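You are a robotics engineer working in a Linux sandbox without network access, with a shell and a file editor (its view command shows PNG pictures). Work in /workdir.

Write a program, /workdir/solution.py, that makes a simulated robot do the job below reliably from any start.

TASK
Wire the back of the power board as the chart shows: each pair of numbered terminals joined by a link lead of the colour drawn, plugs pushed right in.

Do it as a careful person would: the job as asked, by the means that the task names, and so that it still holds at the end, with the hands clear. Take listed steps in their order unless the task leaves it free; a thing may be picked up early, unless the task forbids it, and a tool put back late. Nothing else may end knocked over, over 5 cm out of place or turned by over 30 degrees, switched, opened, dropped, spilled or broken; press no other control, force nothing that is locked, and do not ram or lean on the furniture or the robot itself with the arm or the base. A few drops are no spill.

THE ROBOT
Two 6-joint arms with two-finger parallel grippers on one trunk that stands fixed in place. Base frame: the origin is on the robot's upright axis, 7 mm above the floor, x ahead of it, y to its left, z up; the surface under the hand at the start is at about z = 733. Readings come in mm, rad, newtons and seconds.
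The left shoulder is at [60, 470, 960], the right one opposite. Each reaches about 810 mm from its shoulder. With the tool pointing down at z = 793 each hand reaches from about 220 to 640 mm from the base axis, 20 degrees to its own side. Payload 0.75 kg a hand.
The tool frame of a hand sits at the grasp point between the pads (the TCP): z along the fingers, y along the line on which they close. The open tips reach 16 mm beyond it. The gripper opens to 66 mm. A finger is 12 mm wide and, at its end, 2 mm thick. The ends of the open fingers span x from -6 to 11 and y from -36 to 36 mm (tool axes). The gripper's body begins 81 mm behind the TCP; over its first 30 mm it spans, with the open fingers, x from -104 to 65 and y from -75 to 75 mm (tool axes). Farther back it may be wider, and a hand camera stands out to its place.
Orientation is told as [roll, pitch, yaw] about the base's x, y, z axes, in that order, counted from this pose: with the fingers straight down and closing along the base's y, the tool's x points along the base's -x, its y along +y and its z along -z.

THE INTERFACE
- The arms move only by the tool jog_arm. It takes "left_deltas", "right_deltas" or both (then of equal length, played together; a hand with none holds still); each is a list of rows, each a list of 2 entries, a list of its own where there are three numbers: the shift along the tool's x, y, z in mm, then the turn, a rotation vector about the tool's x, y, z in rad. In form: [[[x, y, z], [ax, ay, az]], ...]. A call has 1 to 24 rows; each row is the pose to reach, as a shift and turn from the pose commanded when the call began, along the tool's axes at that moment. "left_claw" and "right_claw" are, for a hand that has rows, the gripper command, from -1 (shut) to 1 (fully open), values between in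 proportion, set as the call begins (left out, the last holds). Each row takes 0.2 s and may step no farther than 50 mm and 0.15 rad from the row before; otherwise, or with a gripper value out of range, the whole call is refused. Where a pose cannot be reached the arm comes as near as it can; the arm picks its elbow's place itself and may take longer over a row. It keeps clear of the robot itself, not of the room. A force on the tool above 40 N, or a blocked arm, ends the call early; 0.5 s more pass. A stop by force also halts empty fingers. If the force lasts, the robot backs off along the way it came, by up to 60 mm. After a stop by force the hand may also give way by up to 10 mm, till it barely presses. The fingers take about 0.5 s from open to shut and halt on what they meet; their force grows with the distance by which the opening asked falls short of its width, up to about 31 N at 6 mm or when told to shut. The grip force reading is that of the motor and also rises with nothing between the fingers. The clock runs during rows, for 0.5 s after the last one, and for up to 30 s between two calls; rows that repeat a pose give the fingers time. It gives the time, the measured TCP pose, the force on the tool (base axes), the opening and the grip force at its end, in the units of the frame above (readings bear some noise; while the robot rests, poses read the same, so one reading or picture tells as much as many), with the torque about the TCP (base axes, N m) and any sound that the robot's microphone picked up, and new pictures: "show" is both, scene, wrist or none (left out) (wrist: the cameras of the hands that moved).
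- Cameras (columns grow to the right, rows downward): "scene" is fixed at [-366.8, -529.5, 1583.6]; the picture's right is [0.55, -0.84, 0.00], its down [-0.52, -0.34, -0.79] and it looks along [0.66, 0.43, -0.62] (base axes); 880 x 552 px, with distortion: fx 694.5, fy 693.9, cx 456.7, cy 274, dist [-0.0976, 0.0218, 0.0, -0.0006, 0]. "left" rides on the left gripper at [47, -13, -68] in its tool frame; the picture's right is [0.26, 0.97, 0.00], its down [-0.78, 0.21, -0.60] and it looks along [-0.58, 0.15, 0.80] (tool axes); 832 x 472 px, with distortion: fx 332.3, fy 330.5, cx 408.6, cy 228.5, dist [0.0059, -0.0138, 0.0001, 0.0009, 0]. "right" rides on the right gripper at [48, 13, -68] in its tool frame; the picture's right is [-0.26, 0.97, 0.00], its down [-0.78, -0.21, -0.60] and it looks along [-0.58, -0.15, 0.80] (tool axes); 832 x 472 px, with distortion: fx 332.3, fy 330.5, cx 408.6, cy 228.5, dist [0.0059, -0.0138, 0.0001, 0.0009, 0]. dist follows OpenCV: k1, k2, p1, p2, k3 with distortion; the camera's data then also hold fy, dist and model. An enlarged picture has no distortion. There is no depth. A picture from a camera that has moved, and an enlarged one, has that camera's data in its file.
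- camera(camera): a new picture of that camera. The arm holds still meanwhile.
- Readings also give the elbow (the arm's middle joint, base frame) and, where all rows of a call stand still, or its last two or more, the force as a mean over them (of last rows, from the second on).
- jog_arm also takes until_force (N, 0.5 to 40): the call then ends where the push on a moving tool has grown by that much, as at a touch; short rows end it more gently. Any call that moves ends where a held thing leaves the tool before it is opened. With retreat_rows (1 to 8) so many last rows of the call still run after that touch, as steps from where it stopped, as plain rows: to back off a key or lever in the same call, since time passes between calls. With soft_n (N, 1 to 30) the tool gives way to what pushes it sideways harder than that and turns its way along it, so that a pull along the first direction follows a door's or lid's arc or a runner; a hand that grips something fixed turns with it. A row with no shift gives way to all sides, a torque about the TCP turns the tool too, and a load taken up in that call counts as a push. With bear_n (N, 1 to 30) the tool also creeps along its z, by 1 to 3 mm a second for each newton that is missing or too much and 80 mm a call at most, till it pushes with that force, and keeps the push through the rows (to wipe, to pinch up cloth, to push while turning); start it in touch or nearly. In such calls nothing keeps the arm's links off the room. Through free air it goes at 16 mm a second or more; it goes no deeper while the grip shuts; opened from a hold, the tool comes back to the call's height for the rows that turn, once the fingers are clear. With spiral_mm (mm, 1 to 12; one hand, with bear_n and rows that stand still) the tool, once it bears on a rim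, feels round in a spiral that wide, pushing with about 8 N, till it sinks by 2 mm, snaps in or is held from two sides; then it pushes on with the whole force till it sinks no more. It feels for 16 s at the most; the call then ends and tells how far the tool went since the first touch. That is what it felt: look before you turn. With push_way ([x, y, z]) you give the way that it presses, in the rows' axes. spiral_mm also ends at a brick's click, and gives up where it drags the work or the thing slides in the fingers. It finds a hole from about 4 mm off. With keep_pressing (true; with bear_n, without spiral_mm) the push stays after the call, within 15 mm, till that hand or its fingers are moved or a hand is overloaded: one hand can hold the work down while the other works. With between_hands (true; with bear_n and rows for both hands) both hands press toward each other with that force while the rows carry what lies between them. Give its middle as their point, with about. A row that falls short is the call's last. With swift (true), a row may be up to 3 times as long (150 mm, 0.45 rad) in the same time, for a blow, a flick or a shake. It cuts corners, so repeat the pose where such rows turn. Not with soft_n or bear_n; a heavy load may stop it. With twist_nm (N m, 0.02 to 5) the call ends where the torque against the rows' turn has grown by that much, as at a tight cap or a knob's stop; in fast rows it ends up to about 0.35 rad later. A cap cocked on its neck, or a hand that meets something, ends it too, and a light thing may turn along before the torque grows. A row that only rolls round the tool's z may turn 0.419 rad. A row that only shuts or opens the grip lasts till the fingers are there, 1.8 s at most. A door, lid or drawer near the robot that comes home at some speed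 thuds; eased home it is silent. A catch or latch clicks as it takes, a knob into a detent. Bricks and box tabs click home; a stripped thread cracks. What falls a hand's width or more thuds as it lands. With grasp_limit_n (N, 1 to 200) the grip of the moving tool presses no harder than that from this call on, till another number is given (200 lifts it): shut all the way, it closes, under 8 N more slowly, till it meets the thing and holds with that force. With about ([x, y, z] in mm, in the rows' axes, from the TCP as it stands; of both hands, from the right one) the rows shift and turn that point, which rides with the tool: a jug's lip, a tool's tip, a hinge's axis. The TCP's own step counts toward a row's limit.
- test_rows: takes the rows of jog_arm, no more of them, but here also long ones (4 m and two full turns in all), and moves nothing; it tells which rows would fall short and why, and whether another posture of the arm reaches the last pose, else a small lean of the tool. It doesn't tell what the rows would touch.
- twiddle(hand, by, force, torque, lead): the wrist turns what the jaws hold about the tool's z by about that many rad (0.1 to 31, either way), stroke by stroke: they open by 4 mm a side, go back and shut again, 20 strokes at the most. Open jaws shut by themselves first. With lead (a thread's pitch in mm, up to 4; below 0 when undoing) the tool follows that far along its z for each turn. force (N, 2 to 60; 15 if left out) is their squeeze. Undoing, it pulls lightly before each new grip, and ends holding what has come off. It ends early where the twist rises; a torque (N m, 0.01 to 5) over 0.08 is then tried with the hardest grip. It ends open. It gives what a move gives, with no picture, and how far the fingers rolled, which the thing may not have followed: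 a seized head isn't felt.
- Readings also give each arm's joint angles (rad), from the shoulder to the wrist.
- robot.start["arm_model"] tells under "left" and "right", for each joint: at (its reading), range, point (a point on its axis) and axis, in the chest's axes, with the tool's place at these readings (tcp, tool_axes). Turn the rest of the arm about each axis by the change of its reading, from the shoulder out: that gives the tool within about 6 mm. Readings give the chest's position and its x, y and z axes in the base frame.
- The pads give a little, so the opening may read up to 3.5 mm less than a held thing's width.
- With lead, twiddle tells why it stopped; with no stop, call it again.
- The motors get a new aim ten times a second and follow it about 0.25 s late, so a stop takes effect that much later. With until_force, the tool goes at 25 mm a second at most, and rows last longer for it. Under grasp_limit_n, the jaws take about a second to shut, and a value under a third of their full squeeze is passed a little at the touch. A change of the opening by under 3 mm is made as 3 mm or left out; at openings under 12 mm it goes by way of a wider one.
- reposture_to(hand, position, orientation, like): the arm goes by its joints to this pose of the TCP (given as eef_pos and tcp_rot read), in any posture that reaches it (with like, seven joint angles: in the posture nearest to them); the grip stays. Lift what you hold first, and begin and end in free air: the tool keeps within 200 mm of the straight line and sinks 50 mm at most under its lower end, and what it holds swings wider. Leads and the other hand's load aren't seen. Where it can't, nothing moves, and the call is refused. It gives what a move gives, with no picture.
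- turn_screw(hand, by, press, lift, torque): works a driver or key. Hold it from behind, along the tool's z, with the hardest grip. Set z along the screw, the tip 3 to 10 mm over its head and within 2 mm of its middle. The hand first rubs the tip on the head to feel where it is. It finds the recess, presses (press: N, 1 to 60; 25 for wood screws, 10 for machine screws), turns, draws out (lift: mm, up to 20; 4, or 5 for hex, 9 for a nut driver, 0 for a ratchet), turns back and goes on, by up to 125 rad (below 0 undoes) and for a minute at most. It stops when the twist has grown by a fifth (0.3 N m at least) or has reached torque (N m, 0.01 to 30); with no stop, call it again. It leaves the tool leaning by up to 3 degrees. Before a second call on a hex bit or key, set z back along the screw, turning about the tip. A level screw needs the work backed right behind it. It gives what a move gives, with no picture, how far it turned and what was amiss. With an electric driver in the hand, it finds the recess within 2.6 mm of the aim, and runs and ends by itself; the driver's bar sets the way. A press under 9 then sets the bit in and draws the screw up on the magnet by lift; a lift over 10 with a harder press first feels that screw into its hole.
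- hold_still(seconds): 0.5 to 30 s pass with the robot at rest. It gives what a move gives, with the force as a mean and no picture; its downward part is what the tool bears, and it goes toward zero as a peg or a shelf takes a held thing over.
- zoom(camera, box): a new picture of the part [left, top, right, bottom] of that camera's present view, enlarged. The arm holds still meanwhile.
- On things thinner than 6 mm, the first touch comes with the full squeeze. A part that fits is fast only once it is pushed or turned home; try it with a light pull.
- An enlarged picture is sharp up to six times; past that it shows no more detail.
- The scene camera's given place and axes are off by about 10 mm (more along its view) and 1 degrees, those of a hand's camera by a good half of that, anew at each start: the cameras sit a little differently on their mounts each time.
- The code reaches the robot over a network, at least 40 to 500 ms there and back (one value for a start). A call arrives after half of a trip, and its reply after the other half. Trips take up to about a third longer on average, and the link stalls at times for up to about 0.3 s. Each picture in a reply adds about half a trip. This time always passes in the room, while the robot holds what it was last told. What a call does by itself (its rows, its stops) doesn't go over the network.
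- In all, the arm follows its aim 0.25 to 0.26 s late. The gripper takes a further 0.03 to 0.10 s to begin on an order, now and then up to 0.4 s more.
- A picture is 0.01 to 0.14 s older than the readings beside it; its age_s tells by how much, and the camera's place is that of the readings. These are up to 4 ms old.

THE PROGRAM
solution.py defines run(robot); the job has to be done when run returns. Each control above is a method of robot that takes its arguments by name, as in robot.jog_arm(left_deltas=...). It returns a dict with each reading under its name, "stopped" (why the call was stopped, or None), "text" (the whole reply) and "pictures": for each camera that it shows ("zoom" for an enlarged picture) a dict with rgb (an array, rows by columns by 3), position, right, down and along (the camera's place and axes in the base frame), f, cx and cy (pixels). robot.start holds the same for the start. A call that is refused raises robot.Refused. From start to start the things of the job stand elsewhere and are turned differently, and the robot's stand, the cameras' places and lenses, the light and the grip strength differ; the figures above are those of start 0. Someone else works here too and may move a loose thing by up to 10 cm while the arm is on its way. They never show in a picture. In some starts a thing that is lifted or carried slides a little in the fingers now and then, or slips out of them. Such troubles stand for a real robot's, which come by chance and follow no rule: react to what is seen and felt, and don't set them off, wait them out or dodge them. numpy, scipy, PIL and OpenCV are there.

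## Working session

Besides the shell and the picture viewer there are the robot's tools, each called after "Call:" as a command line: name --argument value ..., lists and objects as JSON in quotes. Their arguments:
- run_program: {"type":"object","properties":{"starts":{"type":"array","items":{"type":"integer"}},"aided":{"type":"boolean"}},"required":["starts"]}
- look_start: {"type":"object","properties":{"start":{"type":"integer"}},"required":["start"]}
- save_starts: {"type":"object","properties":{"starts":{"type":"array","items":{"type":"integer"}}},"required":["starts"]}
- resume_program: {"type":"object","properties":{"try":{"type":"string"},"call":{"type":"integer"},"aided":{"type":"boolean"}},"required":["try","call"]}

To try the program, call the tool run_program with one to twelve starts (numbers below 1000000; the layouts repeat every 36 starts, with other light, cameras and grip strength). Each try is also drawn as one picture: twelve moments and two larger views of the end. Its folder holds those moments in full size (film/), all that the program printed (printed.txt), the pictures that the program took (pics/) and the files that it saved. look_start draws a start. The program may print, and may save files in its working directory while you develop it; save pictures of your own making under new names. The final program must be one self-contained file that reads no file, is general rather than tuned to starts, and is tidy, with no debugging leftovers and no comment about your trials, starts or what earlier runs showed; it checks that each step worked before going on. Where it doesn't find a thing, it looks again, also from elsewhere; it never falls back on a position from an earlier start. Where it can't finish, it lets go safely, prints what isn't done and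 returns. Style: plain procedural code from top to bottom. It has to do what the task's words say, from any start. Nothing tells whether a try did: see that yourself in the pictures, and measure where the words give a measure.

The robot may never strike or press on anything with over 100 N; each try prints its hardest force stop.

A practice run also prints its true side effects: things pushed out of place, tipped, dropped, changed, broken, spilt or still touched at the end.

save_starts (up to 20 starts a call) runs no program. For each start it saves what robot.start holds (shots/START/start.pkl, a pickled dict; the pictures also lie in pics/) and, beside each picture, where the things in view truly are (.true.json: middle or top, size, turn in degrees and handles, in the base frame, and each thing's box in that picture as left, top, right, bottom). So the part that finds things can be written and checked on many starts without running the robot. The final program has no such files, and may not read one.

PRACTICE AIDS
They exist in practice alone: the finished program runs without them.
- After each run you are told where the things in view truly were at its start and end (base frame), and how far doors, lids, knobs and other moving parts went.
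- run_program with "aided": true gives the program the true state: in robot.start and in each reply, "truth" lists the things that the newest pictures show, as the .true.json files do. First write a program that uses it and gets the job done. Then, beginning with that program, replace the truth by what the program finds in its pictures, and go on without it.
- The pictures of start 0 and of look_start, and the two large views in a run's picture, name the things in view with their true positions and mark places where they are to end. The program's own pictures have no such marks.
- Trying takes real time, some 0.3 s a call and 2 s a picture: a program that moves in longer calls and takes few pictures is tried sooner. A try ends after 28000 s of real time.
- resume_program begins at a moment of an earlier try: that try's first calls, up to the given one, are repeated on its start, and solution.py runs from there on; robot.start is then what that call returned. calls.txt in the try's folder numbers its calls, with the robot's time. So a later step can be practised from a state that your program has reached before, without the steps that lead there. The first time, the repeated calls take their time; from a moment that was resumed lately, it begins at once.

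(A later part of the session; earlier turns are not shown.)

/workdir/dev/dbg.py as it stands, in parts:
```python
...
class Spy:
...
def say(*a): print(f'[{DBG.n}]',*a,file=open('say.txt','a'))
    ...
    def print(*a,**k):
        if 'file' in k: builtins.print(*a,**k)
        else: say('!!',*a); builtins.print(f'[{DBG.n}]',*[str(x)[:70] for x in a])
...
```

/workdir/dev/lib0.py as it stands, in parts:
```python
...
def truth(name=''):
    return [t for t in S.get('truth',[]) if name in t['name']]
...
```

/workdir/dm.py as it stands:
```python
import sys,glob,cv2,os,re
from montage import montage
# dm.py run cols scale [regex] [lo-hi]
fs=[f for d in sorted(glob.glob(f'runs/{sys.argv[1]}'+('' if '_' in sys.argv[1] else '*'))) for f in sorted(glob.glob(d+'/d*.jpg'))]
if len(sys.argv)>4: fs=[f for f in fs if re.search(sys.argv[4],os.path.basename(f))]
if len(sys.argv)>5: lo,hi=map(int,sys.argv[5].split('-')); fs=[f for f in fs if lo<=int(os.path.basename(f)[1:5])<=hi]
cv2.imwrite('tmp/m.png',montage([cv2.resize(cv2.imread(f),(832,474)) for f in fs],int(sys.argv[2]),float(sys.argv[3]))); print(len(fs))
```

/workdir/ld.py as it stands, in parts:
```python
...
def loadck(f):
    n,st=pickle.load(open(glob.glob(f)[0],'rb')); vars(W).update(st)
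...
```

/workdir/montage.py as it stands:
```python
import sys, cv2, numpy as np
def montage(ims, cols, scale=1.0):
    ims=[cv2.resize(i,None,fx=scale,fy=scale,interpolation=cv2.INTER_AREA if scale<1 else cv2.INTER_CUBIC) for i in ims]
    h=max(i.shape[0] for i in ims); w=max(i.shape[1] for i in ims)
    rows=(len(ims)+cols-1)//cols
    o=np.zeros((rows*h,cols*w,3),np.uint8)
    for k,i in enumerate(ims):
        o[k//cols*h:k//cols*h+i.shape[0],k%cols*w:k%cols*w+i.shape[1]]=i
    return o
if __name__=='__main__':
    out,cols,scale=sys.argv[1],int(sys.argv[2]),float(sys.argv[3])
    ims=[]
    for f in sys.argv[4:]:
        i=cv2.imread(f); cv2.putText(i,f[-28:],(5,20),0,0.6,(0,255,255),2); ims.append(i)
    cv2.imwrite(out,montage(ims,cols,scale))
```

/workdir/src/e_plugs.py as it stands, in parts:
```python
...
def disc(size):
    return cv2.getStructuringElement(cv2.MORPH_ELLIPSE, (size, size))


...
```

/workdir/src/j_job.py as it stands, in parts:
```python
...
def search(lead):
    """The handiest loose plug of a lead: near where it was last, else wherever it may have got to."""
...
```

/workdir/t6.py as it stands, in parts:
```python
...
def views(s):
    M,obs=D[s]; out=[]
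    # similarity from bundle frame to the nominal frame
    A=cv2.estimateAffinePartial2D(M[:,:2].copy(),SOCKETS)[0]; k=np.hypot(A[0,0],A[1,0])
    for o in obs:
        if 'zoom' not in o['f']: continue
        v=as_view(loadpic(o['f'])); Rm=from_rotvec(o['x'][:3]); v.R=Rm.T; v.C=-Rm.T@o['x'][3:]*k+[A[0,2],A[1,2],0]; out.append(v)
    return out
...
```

View /workdir/tmp/m.png

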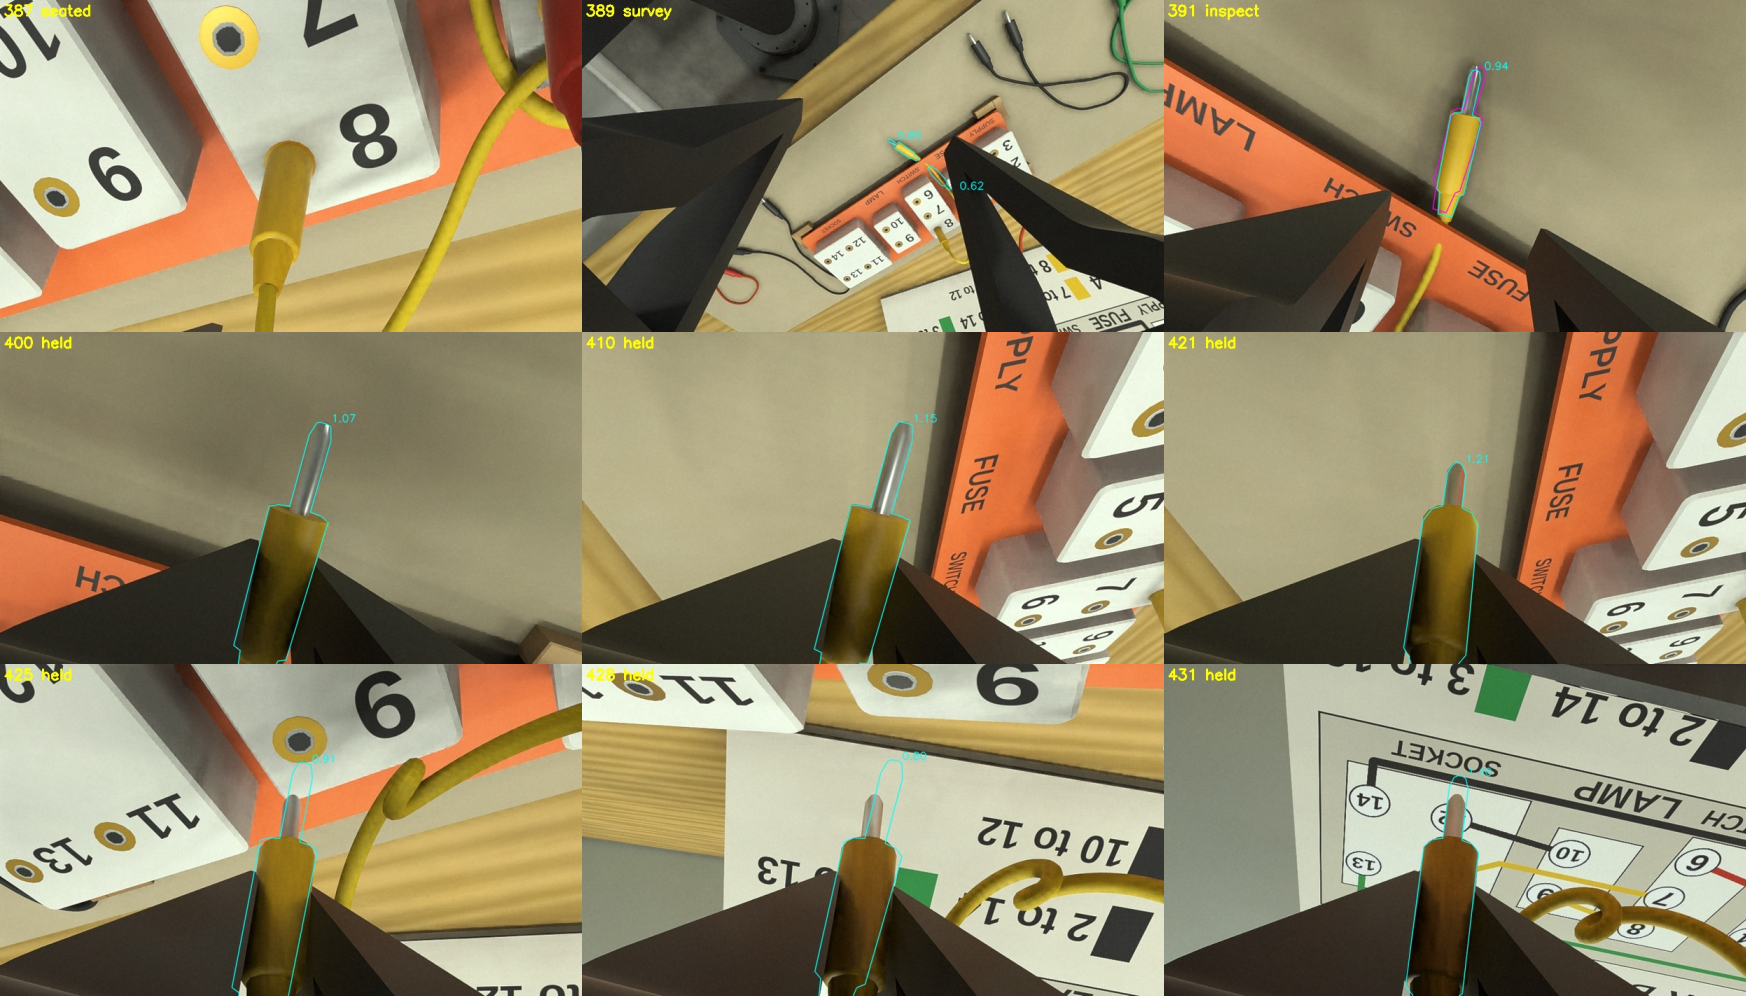

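```bash
cd /workdir && nproc && free -g | head -2 && cat t26.py && cat > t27.py <<'E'
import re,glob,numpy as np,sys
rows=[]
for d in sorted(glob.glob('runs/%s*'%sys.argv[1])):
    col=None
    for l in open(d+'/say.txt'):
        m=re.search(r'=== FIT (\w+)',l)
        if m: col=m[1]
        m=re.search(r'\[(\d+)\] held angle (\S+) .*\] (\S+) w (\S+) world y(\S+) t(\S+) truth.* y(\S+) t(\S+)',l)
        if m:
            y1,t1,t2=map(float,(m[5],m[6],m[8])); y2=float(m[7]) if m[7]!='None' else 0
            v=lambda y,t:np.array([np.cos(np.radians(y))*np.sin(np.radians(t)),np.sin(np.radians(y))*np.sin(np.radians(t)),np.cos(np.radians(t))])
            e=min(np.degrees(np.arccos(np.clip(abs(v(y1,t1)@v(y2+k,t2)),-1,1))) for k in(0,180))
            rows.append((d[-7:],int(m[1]),col,float(m[2]),float(m[3]),float(m[4]),t1,t2,e))
for c in('red','yellow','black','green'):
    e=np.array([r[-1] for r in rows if r[2]==c]); print(c,len(e),np.percentile(e,[50,75,90,95]).round(1),(e>6).sum())
print([(r[0],r[1],r[2][0],round(r[-1])) for r in rows if r[-1]>6])
E
python3 t27.py 027
```

```text
2
               total        used        free      shared  buff/cache   available
Mem:               3           0           3           0           0           3
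exec(open('ld.py').read())
ims=[]
for d in sorted(sum([glob.glob('runs/'+a+'*') for a in sys.argv[1:]],[])):
  loadck(d+'/ck_*.pkl')
  for x in loadviews(d):
    if x[1]!='held': continue
    v=x[2]; c=x[4]['colour']; t0=time.time(); r=held_plug(v,c); p,R=v.tool; a=R@r.axis
    ts=[t for t in x[3] if c+' link plug' in t['name']]; t=min(ts,key=lambda t:np.linalg.norm(t['centre']-p)) if ts else {}
    print(d[5:],x[4]['n'],c,'angle %.1f y %.1f out %.1f'%(np.degrees(r.angle),np.degrees(r.axis[1]),(r.base-GRIP)@r.axis),'off',np.cross(GRIP-r.base,r.axis),'tip',r.tip,'%.2f %.2f'%(r.score,sharpness(v,(p+R@r.base)[None],a[None])[0]),'tilt %.1f'%np.degrees(np.arccos(-a[2])),t.get('tilt'),'%.1fs'%(time.time()-t0))
    im=v.rgb.copy(); drawplug(im,v,SimpleNamespace(base=p+R@r.base,axis=a,score=r.score),(0,255,255)); cv2.putText(im,d[9:]+' %d'%x[4]['n'],(300,50),0,.6,(255,255,0),2); ims.append(im[30:400,291:541,::-1])
cv2.imwrite('tmp/m.png',montage(ims[:40],min(len(ims),8),.75))
red 66 [ 6.3 19.3 38.7 51.3] 34
yellow 134 [10.9 19.5 28.  36.2] 83
black 82 [10.2 24.  35.  44.4] 53
green 88 [ 6.7 19.  23.9 25.7] 46
[('_start0', 73, 'r', 14), ('_start0', 117, 'r', 22), ('_start0', 184, 'y', 14), ('_start0', 250, 'y', 36), ('_start0', 271, 'y', 18), ('_start0', 275, 'y', 11), ('_start0', 278, 'y', 60), ('_start0', 282, 'y', 13), ('_start0', 331, 'y', 13), ('_start0', 342, 'y', 17), ('_start0', 425, 'y', 20), ('_start0', 435, 'y', 41), ('_start0', 457, 'y', 11), ('_start0', 466, 'y', 11), ('_start0', 527, 'y', 9), ('_start0', 580, 'y', 15), ('_start0', 989, 'b', 15), ('_start0', 1025, 'b', 23), ('_start0', 1036, 'b', 16), ('_start0', 1110, 'g', 15), ('_start0', 1178, 'g', 24), ('_start0', 1187, 'g', 18), ('_start0', 1198, 'g', 21), ('_start0', 1227, 'g', 16), ('_start0', 1231, 'g', 20),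 ('_start0', 1234, 'g', 16), ('_start0', 1264, 'g', 16), ('start10', 73, 'r', 11), ('start10', 82, 'r', 22), ('start10', 123, 'r', 43), ('start10', 145, 'r', 16), ('start10', 157, 'r', 43), ('start10', 168, 'r', 46), ('start10', 179, 'r', 56), ('start10', 211, 'r', 23), ('start10', 279, 'y', 14), ('start10', 288, 'y', 15), ('start10', 297, 'y', 19), ('start10', 352, 'y', 22), ('start10', 362, 'y', 27), ('start10', 410, 'y', 9), ('start10', 421, 'y', 25), ('start10', 425, 'y', 29), ('start10', 431, 'y', 17), ('start10', 572, 'y', 8), ('start10', 582, 'y', 33), ('start10', 591, 'y', 6), ('start10', 630, 'y', 23), ('start10', 639, 'y', 13), ('start10', 679, 'y', 34), ('start10', 718, 'y', 6), ('start10', 758, 'y', 81), ('start10', 767, 'y', 25), ('start10', 778, 'y', 20), ('start10', 787, 'y', 7), ('start10', 813, 'y', 14), ('start10', 822, 'y', 11), ('start10', 831, 'y', 24), ('start10', 970, 'r', 53), ('start10', 975, 'r', 6), ('start10', 1197, 'r', 65), ('start10', 1201, 'r', 68), ('start10', 1319, 'b', 6), ('start10', 1330, 'b', 16), ('start10', 1366, 'b', 11), ('start10', 1370, 'b', 6), ('start10', 1372, 'b', 9), ('start10', 1406, 'b', 15), ('start10', 1419, 'b', 11), ('start10', 1421, 'b', 10), ('start10', 1423, 'b', 23), ('start10', 1444, 'b', 7), ('start10', 1481, 'b', 43), ('start10', 1491, 'b', 34), ('start10', 1501, 'b', 31), ('start10', 1511, 'b', 34), ('start10', 1533, 'b', 9), ('start10', 1544, 'b', 9), ('start10', 1587, 'b', 57), ('start10', 1596, 'b', 12), ('start10', 1606, 'b', 17), ('start10', 1637, 'b', 39), ('start10', 1657, 'b', 8), ('start10', 1661, 'b', 25), ('start10', 1664, 'b', 30), ('start10', 1667, 'b', 22), ('start10', 2043, 'g', 20), ('start10', 2080, 'g', 6), ('start10', 2089, 'g', 25), ('start10', 2156, 'g', 9), ('start10', 2166, 'g', 21), ('start10',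 2175, 'g', 23), ('start10', 2209, 'g', 10), ('start10', 2235, 'g', 21), ('start10', 2246, 'g', 24), ('start10', 2257, 'g', 13), ('start10', 2294, 'g', 9), ('start10', 2304, 'g', 17), ('start10', 2341, 'g', 12), ('start10', 2350, 'g', 9), ('start10', 2385, 'g', 19), ('start10', 2394, 'g', 20), ('start10', 2430, 'g', 6), ('start17', 84, 'r', 24), ('start17', 128, 'r', 34), ('start17', 163, 'r', 11), ('start17', 223, 'y', 22), ('start17', 263, 'y', 30), ('start17', 275, 'y', 16), ('start17', 285, 'y', 10), ('start17', 289, 'y', 19), ('start17', 292, 'y', 12), ('start17', 371, 'y', 26), ('start17', 413, 'y', 60), ('start17', 425, 'y', 13), ('start17', 590, 'r', 17), ('start17', 857, 'b', 7), ('start17', 868, 'b', 24), ('start17', 872, 'b', 10), ('start17', 903, 'b', 20), ('start17', 928, 'b', 27), ('start17', 1004, 'b', 7), ('start17', 1014, 'b', 26), ('start17', 1087, 'g', 22), ('start17', 1149, 'g', 7), ('start17', 1159, 'g', 27), ('_start2', 355, 'y', 28), ('_start2', 366, 'y', 10), ('_start2', 377, 'y', 17), ('_start2', 381, 'y', 24), ('_start2', 384, 'y', 7), ('_start2', 427, 'y', 36), ('_start2', 439, 'y', 27), ('_start2', 443, 'y', 37), ('_start2', 446, 'y', 23), ('_start2', 493, 'y', 9), ('_start2', 572, 'y', 16), ('_start2', 581, 'y', 20), ('_start2', 635, 'y', 13), ('_start2', 646, 'y', 15), ('_start2', 650, 'y', 10), ('_start2', 687, 'y', 26), ('_start2', 698, 'y', 23), ('_start2', 707, 'y', 16), ('_start2', 711, 'y', 20), ('_start2', 714, 'y', 21), ('_start2', 717, 'y', 14), ('_start2', 782, 'y', 22), ('_start2', 851, 'r', 11), ('_start2', 861, 'r', 9), ('_start2', 931, 'r', 13), ('_start2', 1107, 'b', 11), ('_start2', 1128, 'b', 7), ('_start2', 1138, 'b', 26), ('_start2', 1159, 'b', 33), ('_start2', 1170, 'b', 44), ('_start2', 1204, 'b', 16), ('_start2', 1240,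 'b', 35), ('_start2', 1250, 'b', 14), ('_start2', 1271, 'b', 37), ('_start2', 1283, 'b', 34), ('_start2', 1343, 'g', 26), ('_start2', 1362, 'g', 22), ('_start2', 1448, 'g', 15), ('_start2', 1458, 'g', 22), ('start23', 82, 'r', 15), ('start23', 126, 'r', 25), ('start23', 138, 'r', 19), ('start23', 148, 'r', 19), ('start23', 157, 'r', 13), ('start23', 161, 'r', 16), ('start23', 163, 'r', 6), ('start23', 220, 'y', 14), ('start23', 286, 'y', 12), ('start23', 296, 'y', 36), ('start23', 306, 'y', 11), ('start23', 385, 'y', 15), ('start23', 424, 'y', 59), ('start23', 434, 'y', 13), ('start23', 444, 'y', 10), ('start23', 987, 'b', 24), ('start23', 1046, 'b', 6), ('start23', 1058, 'b', 29), ('start23', 1062, 'b', 79), ('start23', 1064, 'b', 82), ('start23', 1066, 'b', 80), ('start23', 1111, 'g', 21), ('start23', 1181, 'g', 84), ('start23', 1191, 'g', 68), ('_start3', 82, 'r', 15), ('_start3', 137, 'r', 17), ('_start3', 141, 'r', 31), ('_start3', 144, 'r', 21), ('_start3', 180, 'r', 27), ('_start3', 191, 'r', 8), ('_start3', 244, 'y', 19), ('_start3', 286, 'y', 8), ('_start3', 298, 'y', 18), ('_start3', 359, 'y', 9), ('_start3', 396, 'y', 12), ('_start3', 433, 'y', 20), ('_start3', 443, 'y', 8), ('_start3', 780, 'b', 15), ('_start3', 844, 'b', 19), ('_start3', 855, 'b', 21), ('_start3', 904, 'g', 25), ('_start3', 915, 'g', 17), ('_start3', 973, 'g', 18), ('_start3', 1033, 'g', 17), ('_start3', 1103, 'g', 10), ('_start3', 1171, 'g', 11), ('_start3', 1183, 'g', 26), ('_start3', 1187, 'g', 21), ('_start3', 1190, 'g', 12), ('_start3', 1217, 'g', 25), ('_start3', 1229, 'g', 14)]
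```

```bash
cd /workdir && sed -i 's/^            e=min.*/            e=abs(t1-t2)/' t27.py && python3 t27.py 027; python3 - <<'E'
import pickle
v=pickle.load(open('runs/027_start0/views.pkl','rb'))
for t in v[3][3]: print(t)
E
```

```text
red 66 [ 1.   4.8 38.  62. ] 16
yellow 134 [ 1.   4.  20.7 33.7] 25
black 82 [ 2.5  7.  25.7 35. ] 24
green 88 [ 1.   2.   6.3 20.6] 9
[('_start0', 117, 'r', 14), ('_start0', 250, 'y', 40), ('_start0', 275, 'y', 11), ('_start0', 278, 'y', 58), ('_start0', 282, 'y', 7), ('_start0', 425, 'y', 20), ('_start0', 435, 'y', 21), ('_start0', 457, 'y', 11), ('_start0', 1025, 'b', 23), ('_start0', 1178, 'g', 24), ('_start0', 1231, 'g', 20), ('_start0', 1234, 'g', 14), ('start10', 123, 'r', 66), ('start10', 145, 'r', 15), ('start10', 157, 'r', 43), ('start10', 168, 'r', 46), ('start10', 179, 'r', 74), ('start10', 425, 'y', 29), ('start10', 431, 'y', 17), ('start10', 758, 'y', 84), ('start10', 767, 'y', 79), ('start10', 778, 'y', 119), ('start10', 787, 'y', 102), ('start10', 970, 'r', 53), ('start10', 1197, 'r', 65), ('start10', 1201, 'r', 66), ('start10', 1372, 'b', 9), ('start10', 1421, 'b', 9), ('start10', 1423, 'b', 16), ('start10', 1533, 'b', 8), ('start10', 1606, 'b', 7), ('start10', 1661, 'b', 23), ('start10', 1667, 'b', 21), ('start10', 2235, 'g', 21), ('start17', 128, 'r', 33), ('start17', 263, 'y', 30), ('start17', 289, 'y', 19), ('start17', 590, 'r', 17), ('start17', 857, 'b', 7), ('start17', 1004, 'b', 7), ('start17', 1149, 'g', 7), ('_start2', 355, 'y', 28), ('_start2', 381, 'y', 24), ('_start2', 427, 'y', 32), ('_start2', 443, 'y', 37), ('_start2', 446, 'y', 19), ('_start2', 646, 'y', 13), ('_start2', 687, 'y', 24), ('_start2', 711, 'y', 19), ('_start2', 717, 'y', 14), ('_start2', 1128, 'b', 7), ('_start2', 1138, 'b', 7), ('_start2',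 1159, 'b', 33), ('_start2', 1170, 'b', 34), ('_start2', 1204, 'b', 12), ('_start2', 1240, 'b', 35), ('_start2', 1250, 'b', 14), ('_start2', 1271, 'b', 39), ('_start2', 1283, 'b', 34), ('_start2', 1343, 'g', 26), ('start23', 126, 'r', 23), ('start23', 161, 'r', 16), ('start23', 1058, 'b', 26), ('start23', 1062, 'b', 85), ('start23', 1064, 'b', 80), ('start23', 1066, 'b', 80), ('start23', 1181, 'g', 83), ('_start3', 141, 'r', 31), ('_start3', 144, 'r', 21), ('_start3', 180, 'r', 29), ('_start3', 286, 'y', 8), ('_start3', 844, 'b', 16), ('_start3', 1171, 'g', 7), ('_start3', 1187, 'g', 21)]
{'name': 'yellow link lead', 'centre': [507.0, 532.0, 735.0], 'corners': [[435.0, 549.0, 738.0], [527.0, 492.0, 735.0], [544.0, 519.0, 735.0], [502.0, 585.0, 738.0]], 'top_z': 738.0}
{'name': 'yellow link plug', 'centre': [480.0, 590.0, 738.0], 'size': [10.0, 10.0, 50.0], 'yaw': 77.0, 'tilt': 90, 'foot_top_z': [733.0, 744.0]}
{'name': 'yellow link plug', 'centre': [414.0, 558.0, 738.0], 'size': [10.0, 10.0, 50.0], 'yaw': 66.0, 'tilt': 90, 'foot_top_z': [733.0, 743.0]}
{'name': 'green link lead', 'centre': [372.0, 432.0, 747.0], 'corners': [[257.0, 436.0, 750.0], [318.0, 397.0, 750.0], [429.0, 406.0, 747.0], [430.0, 472.0, 746.0]], 'top_z': 750.0}
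{'name': 'green link plug', 'centre': [234.0, 435.0, 750.0], 'size': [10.0, 10.0, 50.0], 'yaw': 93.0, 'tilt': 90, 'foot_top_z': [745.0, 755.0]}
{'name': 'green link plug', 'centre': [296.0, 390.0, 750.0], 'size': [10.0, 10.0, 50.0], 'yaw': 107.0, 'tilt': 90, 'foot_top_z': [744.0, 756.0]}
{'name': 'red link lead', 'centre': [276.0, 152.0, 832.0], 'corners': [[260.0, 121.0, 764.0], [289.0, 127.0, 830.0], [266.0, 206.0, 847.0], [265.0, 206.0, 851.0]], 'top_z': 867.0}
{'name': 'red link plug', 'centre': [240.0, 113.0, 755.0], 'size': [10.0, 10.0, 50.0], 'yaw': -69.0, 'tilt': 68, 'foot_top_z': [741.0, 770.0]}
{'name': 'red link plug', 'centre': [269.0, 194.0, 815.0], 'size': [10.0, 10.0, 50.0], 'yaw': -25.0, 'tilt': 25, 'foot_top_z': [789.0, 841.0]}
{'name': 'black link lead', 'centre': [369.0, 294.0, 747.0], 'corners': [[273.0, 321.0, 750.0], [288.0, 231.0, 750.0], [443.0, 297.0, 747.0], [440.0, 321.0, 747.0]], 'top_z': 750.0}
{'name': 'black link plug', 'centre': [252.0, 312.0, 750.0], 'size': [10.0, 10.0, 50.0], 'yaw': 113.0, 'tilt': 90, 'foot_top_z': [745.0, 755.0]}
{'name': 'black link plug', 'centre': [266.0, 233.0, 750.0], 'size': [10.0, 10.0, 50.0], 'yaw': 85.0, 'tilt': 90, 'foot_top_z': [745.0, 755.0]}
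{'name': 'yellow link lead', 'centre': [414.0, -530.0, 735.0], 'corners': [[359.0, -510.0, 738.0], [444.0, -565.0, 735.0], [457.0, -544.0, 735.0], [378.0, -485.0, 738.0]], 'top_z': 738.0}
{'name': 'yellow link plug', 'centre': [360.0, -471.0, 738.0], 'size': [10.0, 10.0, 50.0], 'yaw': 54.0, 'tilt': 90, 'foot_top_z': [733.0, 743.0]}
{'name': 'yellow link plug', 'centre': [341.0, -497.0, 738.0], 'size': [10.0, 10.0, 50.0], 'yaw': 54.0, 'tilt': 90, 'foot_top_z': [733.0, 743.0]}
{'name': 'black link lead', 'centre': [342.0, -163.0, 747.0], 'corners': [[243.0, -165.0, 750.0], [302.0, -226.0, 748.0], [411.0, -137.0, 747.0], [408.0, -117.0, 748.0]], 'top_z': 750.0}
```

```bash
cd /workdir && cat > hd.py <<'E'
# data set of held views
exec(open('ld.py').read())
def heldset(pats):
    out=[]
    for d in sorted(sum([glob.glob('runs/'+a+'*') for a in pats],[])):
        if not os.path.exists(d+'/views.pkl') or not glob.glob(d+'/ck_*.pkl'): continue
        for x in pickle.load(open(d+'/views.pkl','rb')):
            if x[1]!='held': continue
            v=x[2]; c=x[4]['colour']; p,R=v.tool
            ts=[t for t in x[3] if c+' link plug' in t['name']]; t=min(ts,key=lambda t:np.linalg.norm(t['centre']-p)) if ts else None
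            if t is not None and np.linalg.norm(t['centre']-p)>60: t=None
            out.append(SimpleNamespace(d=d,n=x[4]['n'],v=v,c=c,t=t,name=d[5:8]+'_'+d[14:]+':%d'%x[4]['n']))
    return out
_cur=[None]
def opened(e):
    if _cur[0]!=e.d: loadck(e.d+'/ck_*.pkl'); _cur[0]=e.d
    v=SimpleNamespace(**vars(e.v)); v.rgb=cv2.imdecode(v.rgb,1); v.tints={}; return v
E
cat > t28.py <<'E'
exec(open('hd.py').read())
S=heldset(['027']); print(len(S),sum(e.t is None for e in S))
bad="0:117 0:250 0:275 0:425 0:435 0:457 0:1025 0:1178 0:1231 10:123 10:145 10:157 10:425 10:758 10:970 10:1197 10:1372 10:1421 10:1661 10:2235 17:128 17:263 17:289 17:590 2:355 2:381 2:443 2:646 2:1128 2:1159 2:1343 23:1058".split()
ims=[]
for e in S:
    if e.name[4:] in bad:
        v=opened(e); im=v.rgb[60:472,270:560].copy(); cv2.putText(im,e.name[4:],(5,20),0,.7,(255,255,0),2); ims.append(im[...,::-1])
cv2.imwrite('tmp/m.png',montage(ims,8,.8))
E
python3 t28.py
```

```text
529 159
```

View /workdir/tmp/m.png

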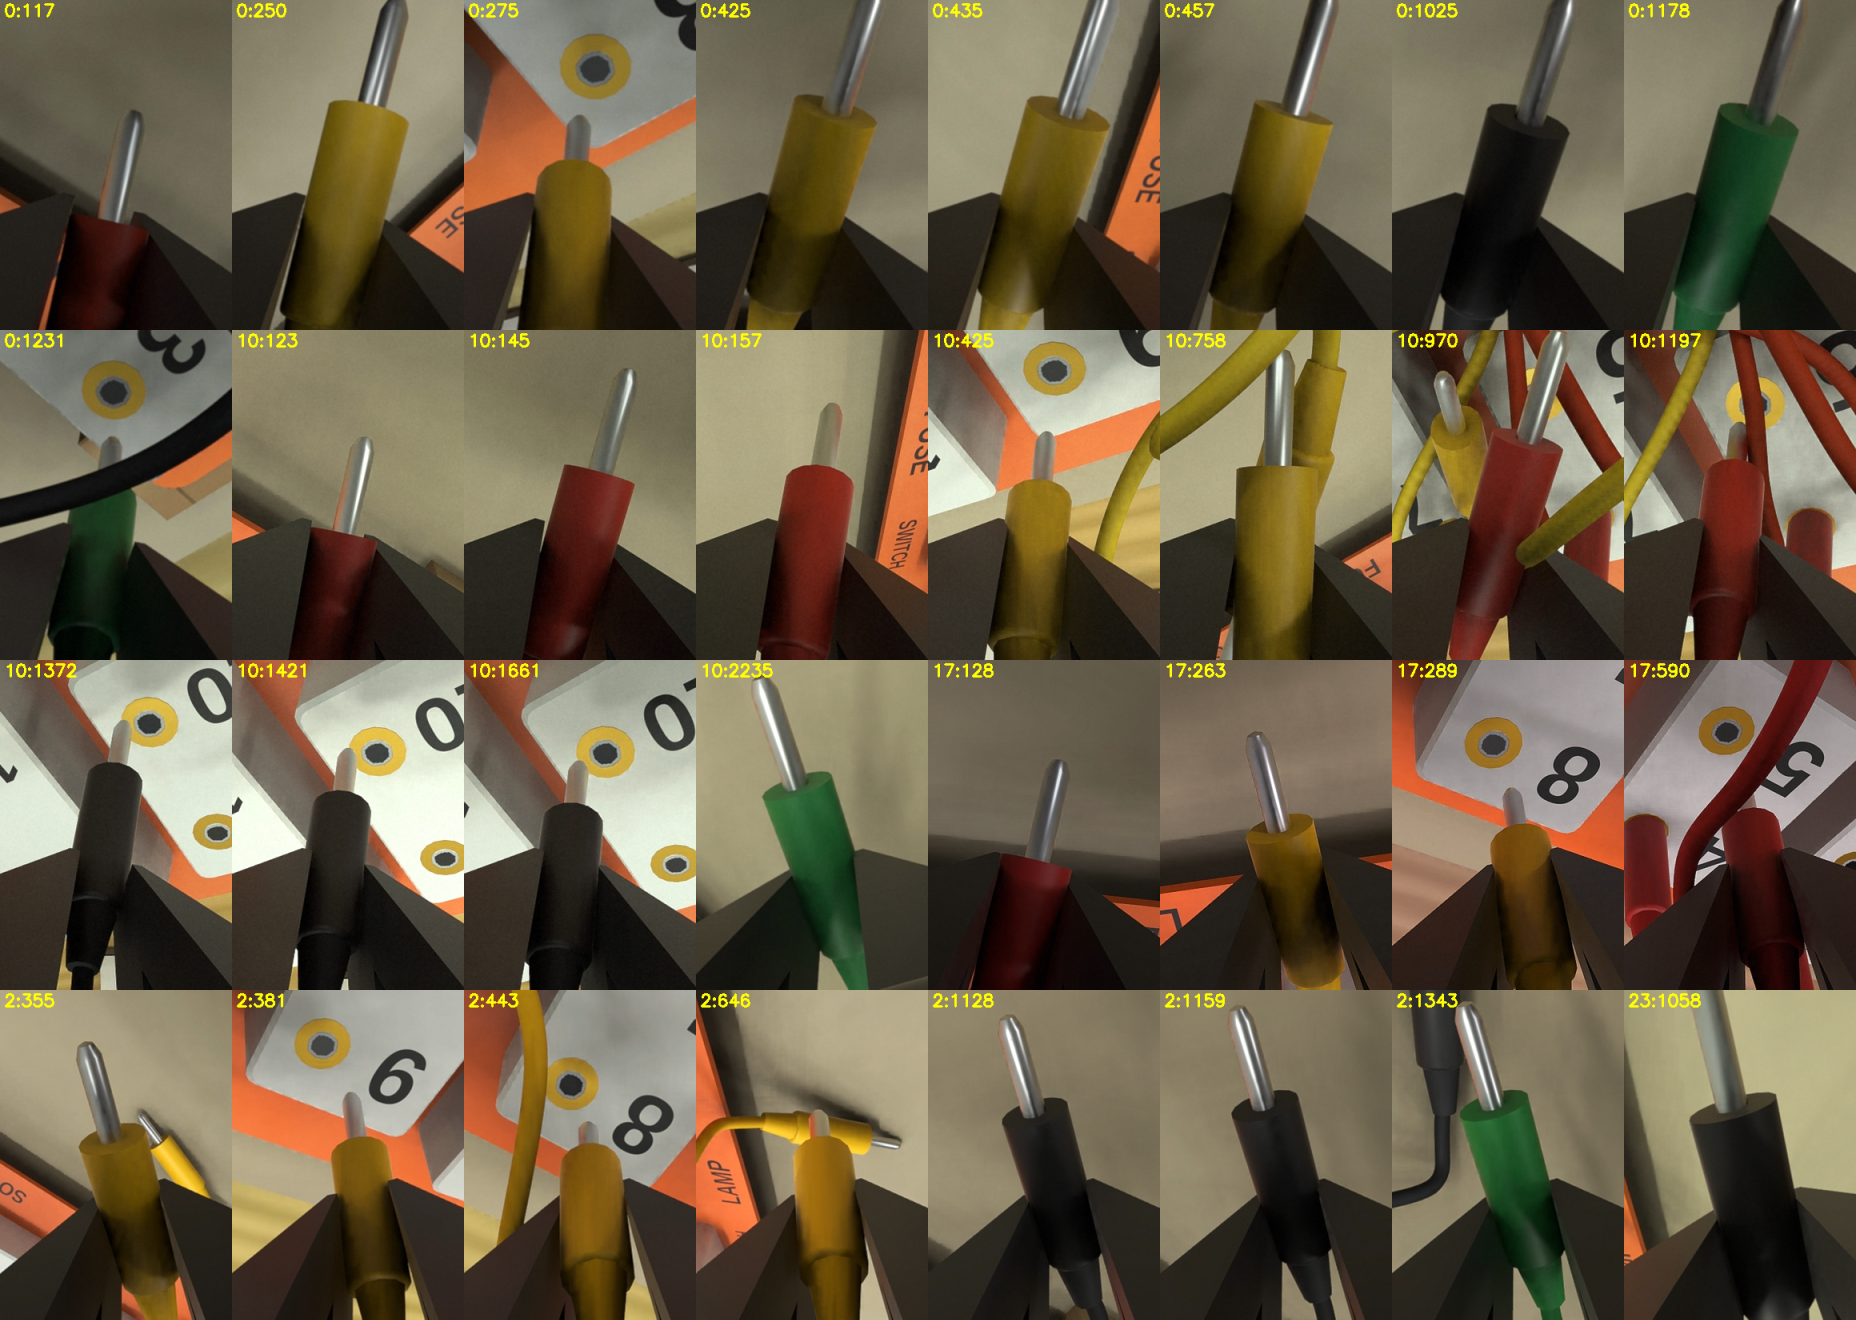

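```bash
cd /workdir && cat > pm.py <<'E'
import sys,glob,cv2
from montage import montage
# pm.py run cols scale  S:N[kind] ...
ims=[]
for a in sys.argv[4:]:
    s,n=a.split(':'); k=n.lstrip('0123456789'); n=int(n[:len(n)-len(k)])
    for f in sorted(glob.glob(f'runs/{sys.argv[1]}_start{s}/d{n:04d}_{k}*.jpg')):
        im=cv2.resize(cv2.imread(f),(832,474)); cv2.putText(im,'s'+s,(740,22),0,.7,(0,255,255),2); ims.append(im)
cv2.imwrite('tmp/m.png',montage(ims,int(sys.argv[2]),float(sys.argv[3]))); print(len(ims))
E
cat > sl.sh <<'E'
#!/bin/bash
# sl.sh run start lo hi
awk -F'[][]' -v a=$3 -v b=$4 '$2>=a && $2<=b' runs/$1_start$2/say.txt | grep -v "   plan" | sed -E 's/ +/ /g; s/([0-9]\.[0-9])[0-9]+/\1/g; s/push None //' | cut -c1-170
E
chmod +x sl.sh; grep -E "SEATED|=== FIT|!!" runs/027_start23/say.txt | cut -c1-70 | paste -sd' ' | fold -w 200; python3 dm.py 027_start23 5 0.45 'seated|0670|0712|0829|0886|1243'
```

```text
[57] === FIT red 1 left [111] SEATED [506.0, 97.0, 808.0] 0 [111] === FIT red 4 left [189] SEATED [498.0, 45.0, 808.0] 1 [191] === FIT yellow 9 right [246] SEATED [503.0, -63.0, 808.0] 0 [246] === FIT
 yellow 8 right [252] !! Socket 8: a plug was not where it had been seen [256] === FIT yellow 8 right [274] === FIT yellow 8 right [332] SEATED [512.0, -8.0, 808.0] 0 [334] === FIT yellow 11 right [35
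5] === FIT yellow 11 right [411] SEATED [512.0, -117.0, 813.0] 4 [411] === FIT yellow 7 right [470] SEATED [485.0, -9.0, 808.0] 0 [472] === FIT red 6 right [526] SEATED [485.0, -9.0, 808.0] 0 [526] ==
= FIT red 5 right [587] SEATED [498.0, 46.0, 808.0] 0 [589] === FIT black 12 right [637] SEATED [512.0, -118.0, 813.0] 2 [637] === FIT black 10 right [670] !! Socket 10: socket 10 is not to be seen [6
79] === FIT black 10 right [712] !! Socket 10: socket 10 is not to be seen [721] === FIT black 10 right [752] !! Socket 10: socket 10 is not to be seen [761] === FIT black 10 right [794] !! Socket 10:
 socket 10 is not to be seen [803] === FIT black 10 right [829] !! Socket 10: socket 10 is not to be seen [838] === FIT black 10 right [886] !! Socket 10: the pin jammed in socket 10 [895] === FIT bla
ck 10 right [960] SEATED [504.0, -62.0, 808.0] 0 [962] === FIT black 2 left [1017] SEATED [480.0, 96.0, 808.0] 0 [1017] === FIT black 14 right [1032] === FIT black 14 right [1083] SEATED [480.0, -157.
0, 802.0] 90 [1085] === FIT green 3 left [1150] SEATED [453.0, 95.0, 808.0] 0 [1150] === FIT green 13 right [1166] === FIT green 13 right [1240] SEATED [514.0, -155.0, 808.0] 0 [1243] !! fitted 14
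17
```

View /workdir/tmp/m.png

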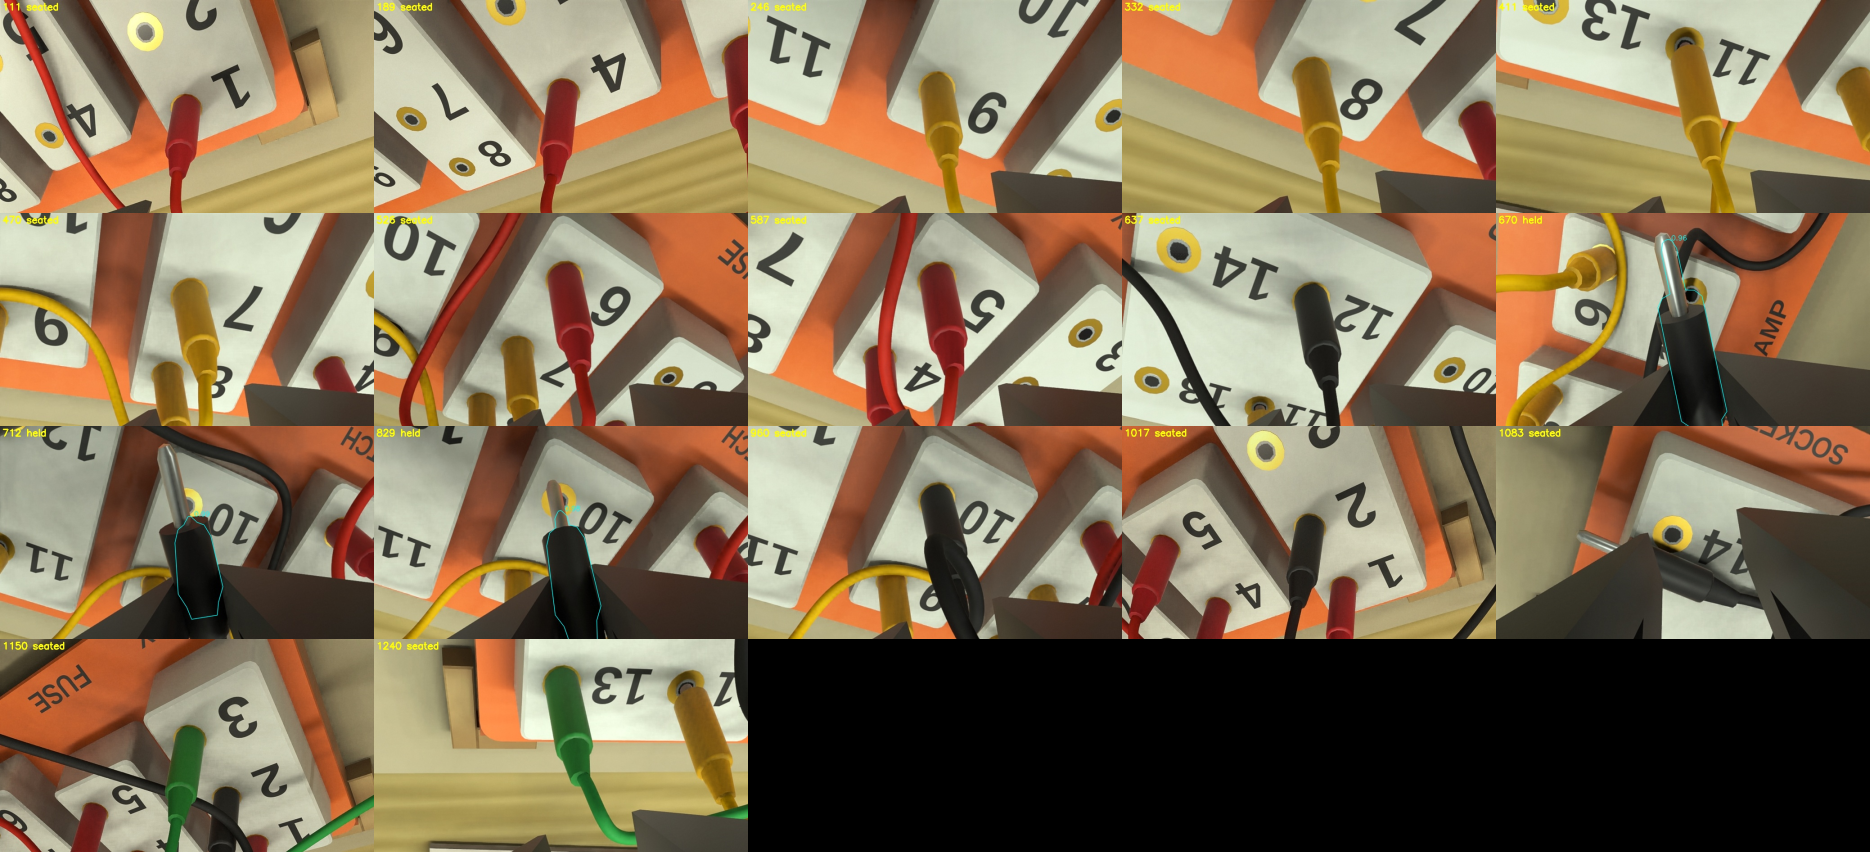

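```bash
cd /workdir && cat > t29.py <<'E'
exec(open('hd.py').read())
S=heldset(['027'])
def edges(view,sig=1.2):
    light=np.sqrt(cv2.GaussianBlur(view.rgb.astype(np.float32),(0,0),sig)+10)
    gy,gx=np.gradient(light,axis=(0,1))
    field=((gx+1j*gy)**2).sum(2); power=np.abs(field).astype(np.float32)
    return field/(cv2.dilate(power,disc(7))+6*np.median(power))
ims=[]
for e in S:
    if e.name[4:] in "0:275 0:1025 10:157 10:1372 17:289 2:1128".split():
        v=opened(e); im=(255*(v.rgb[40:472,290:540]/255)**.6).astype(np.uint8); f=edges(v)[40:472,290:540]
        h=cv2.cvtColor(np.stack([(np.angle(f)/np.pi*90)%180,0*f.real+255,np.abs(f)*255],2).astype(np.uint8),cv2.COLOR_HSV2BGR)
        ims.append(np.vstack([im[...,::-1],h]))
cv2.imwrite('tmp/m.png',montage(ims,6,1.2))
E
python3 t29.py
```

```text
(no output)
```

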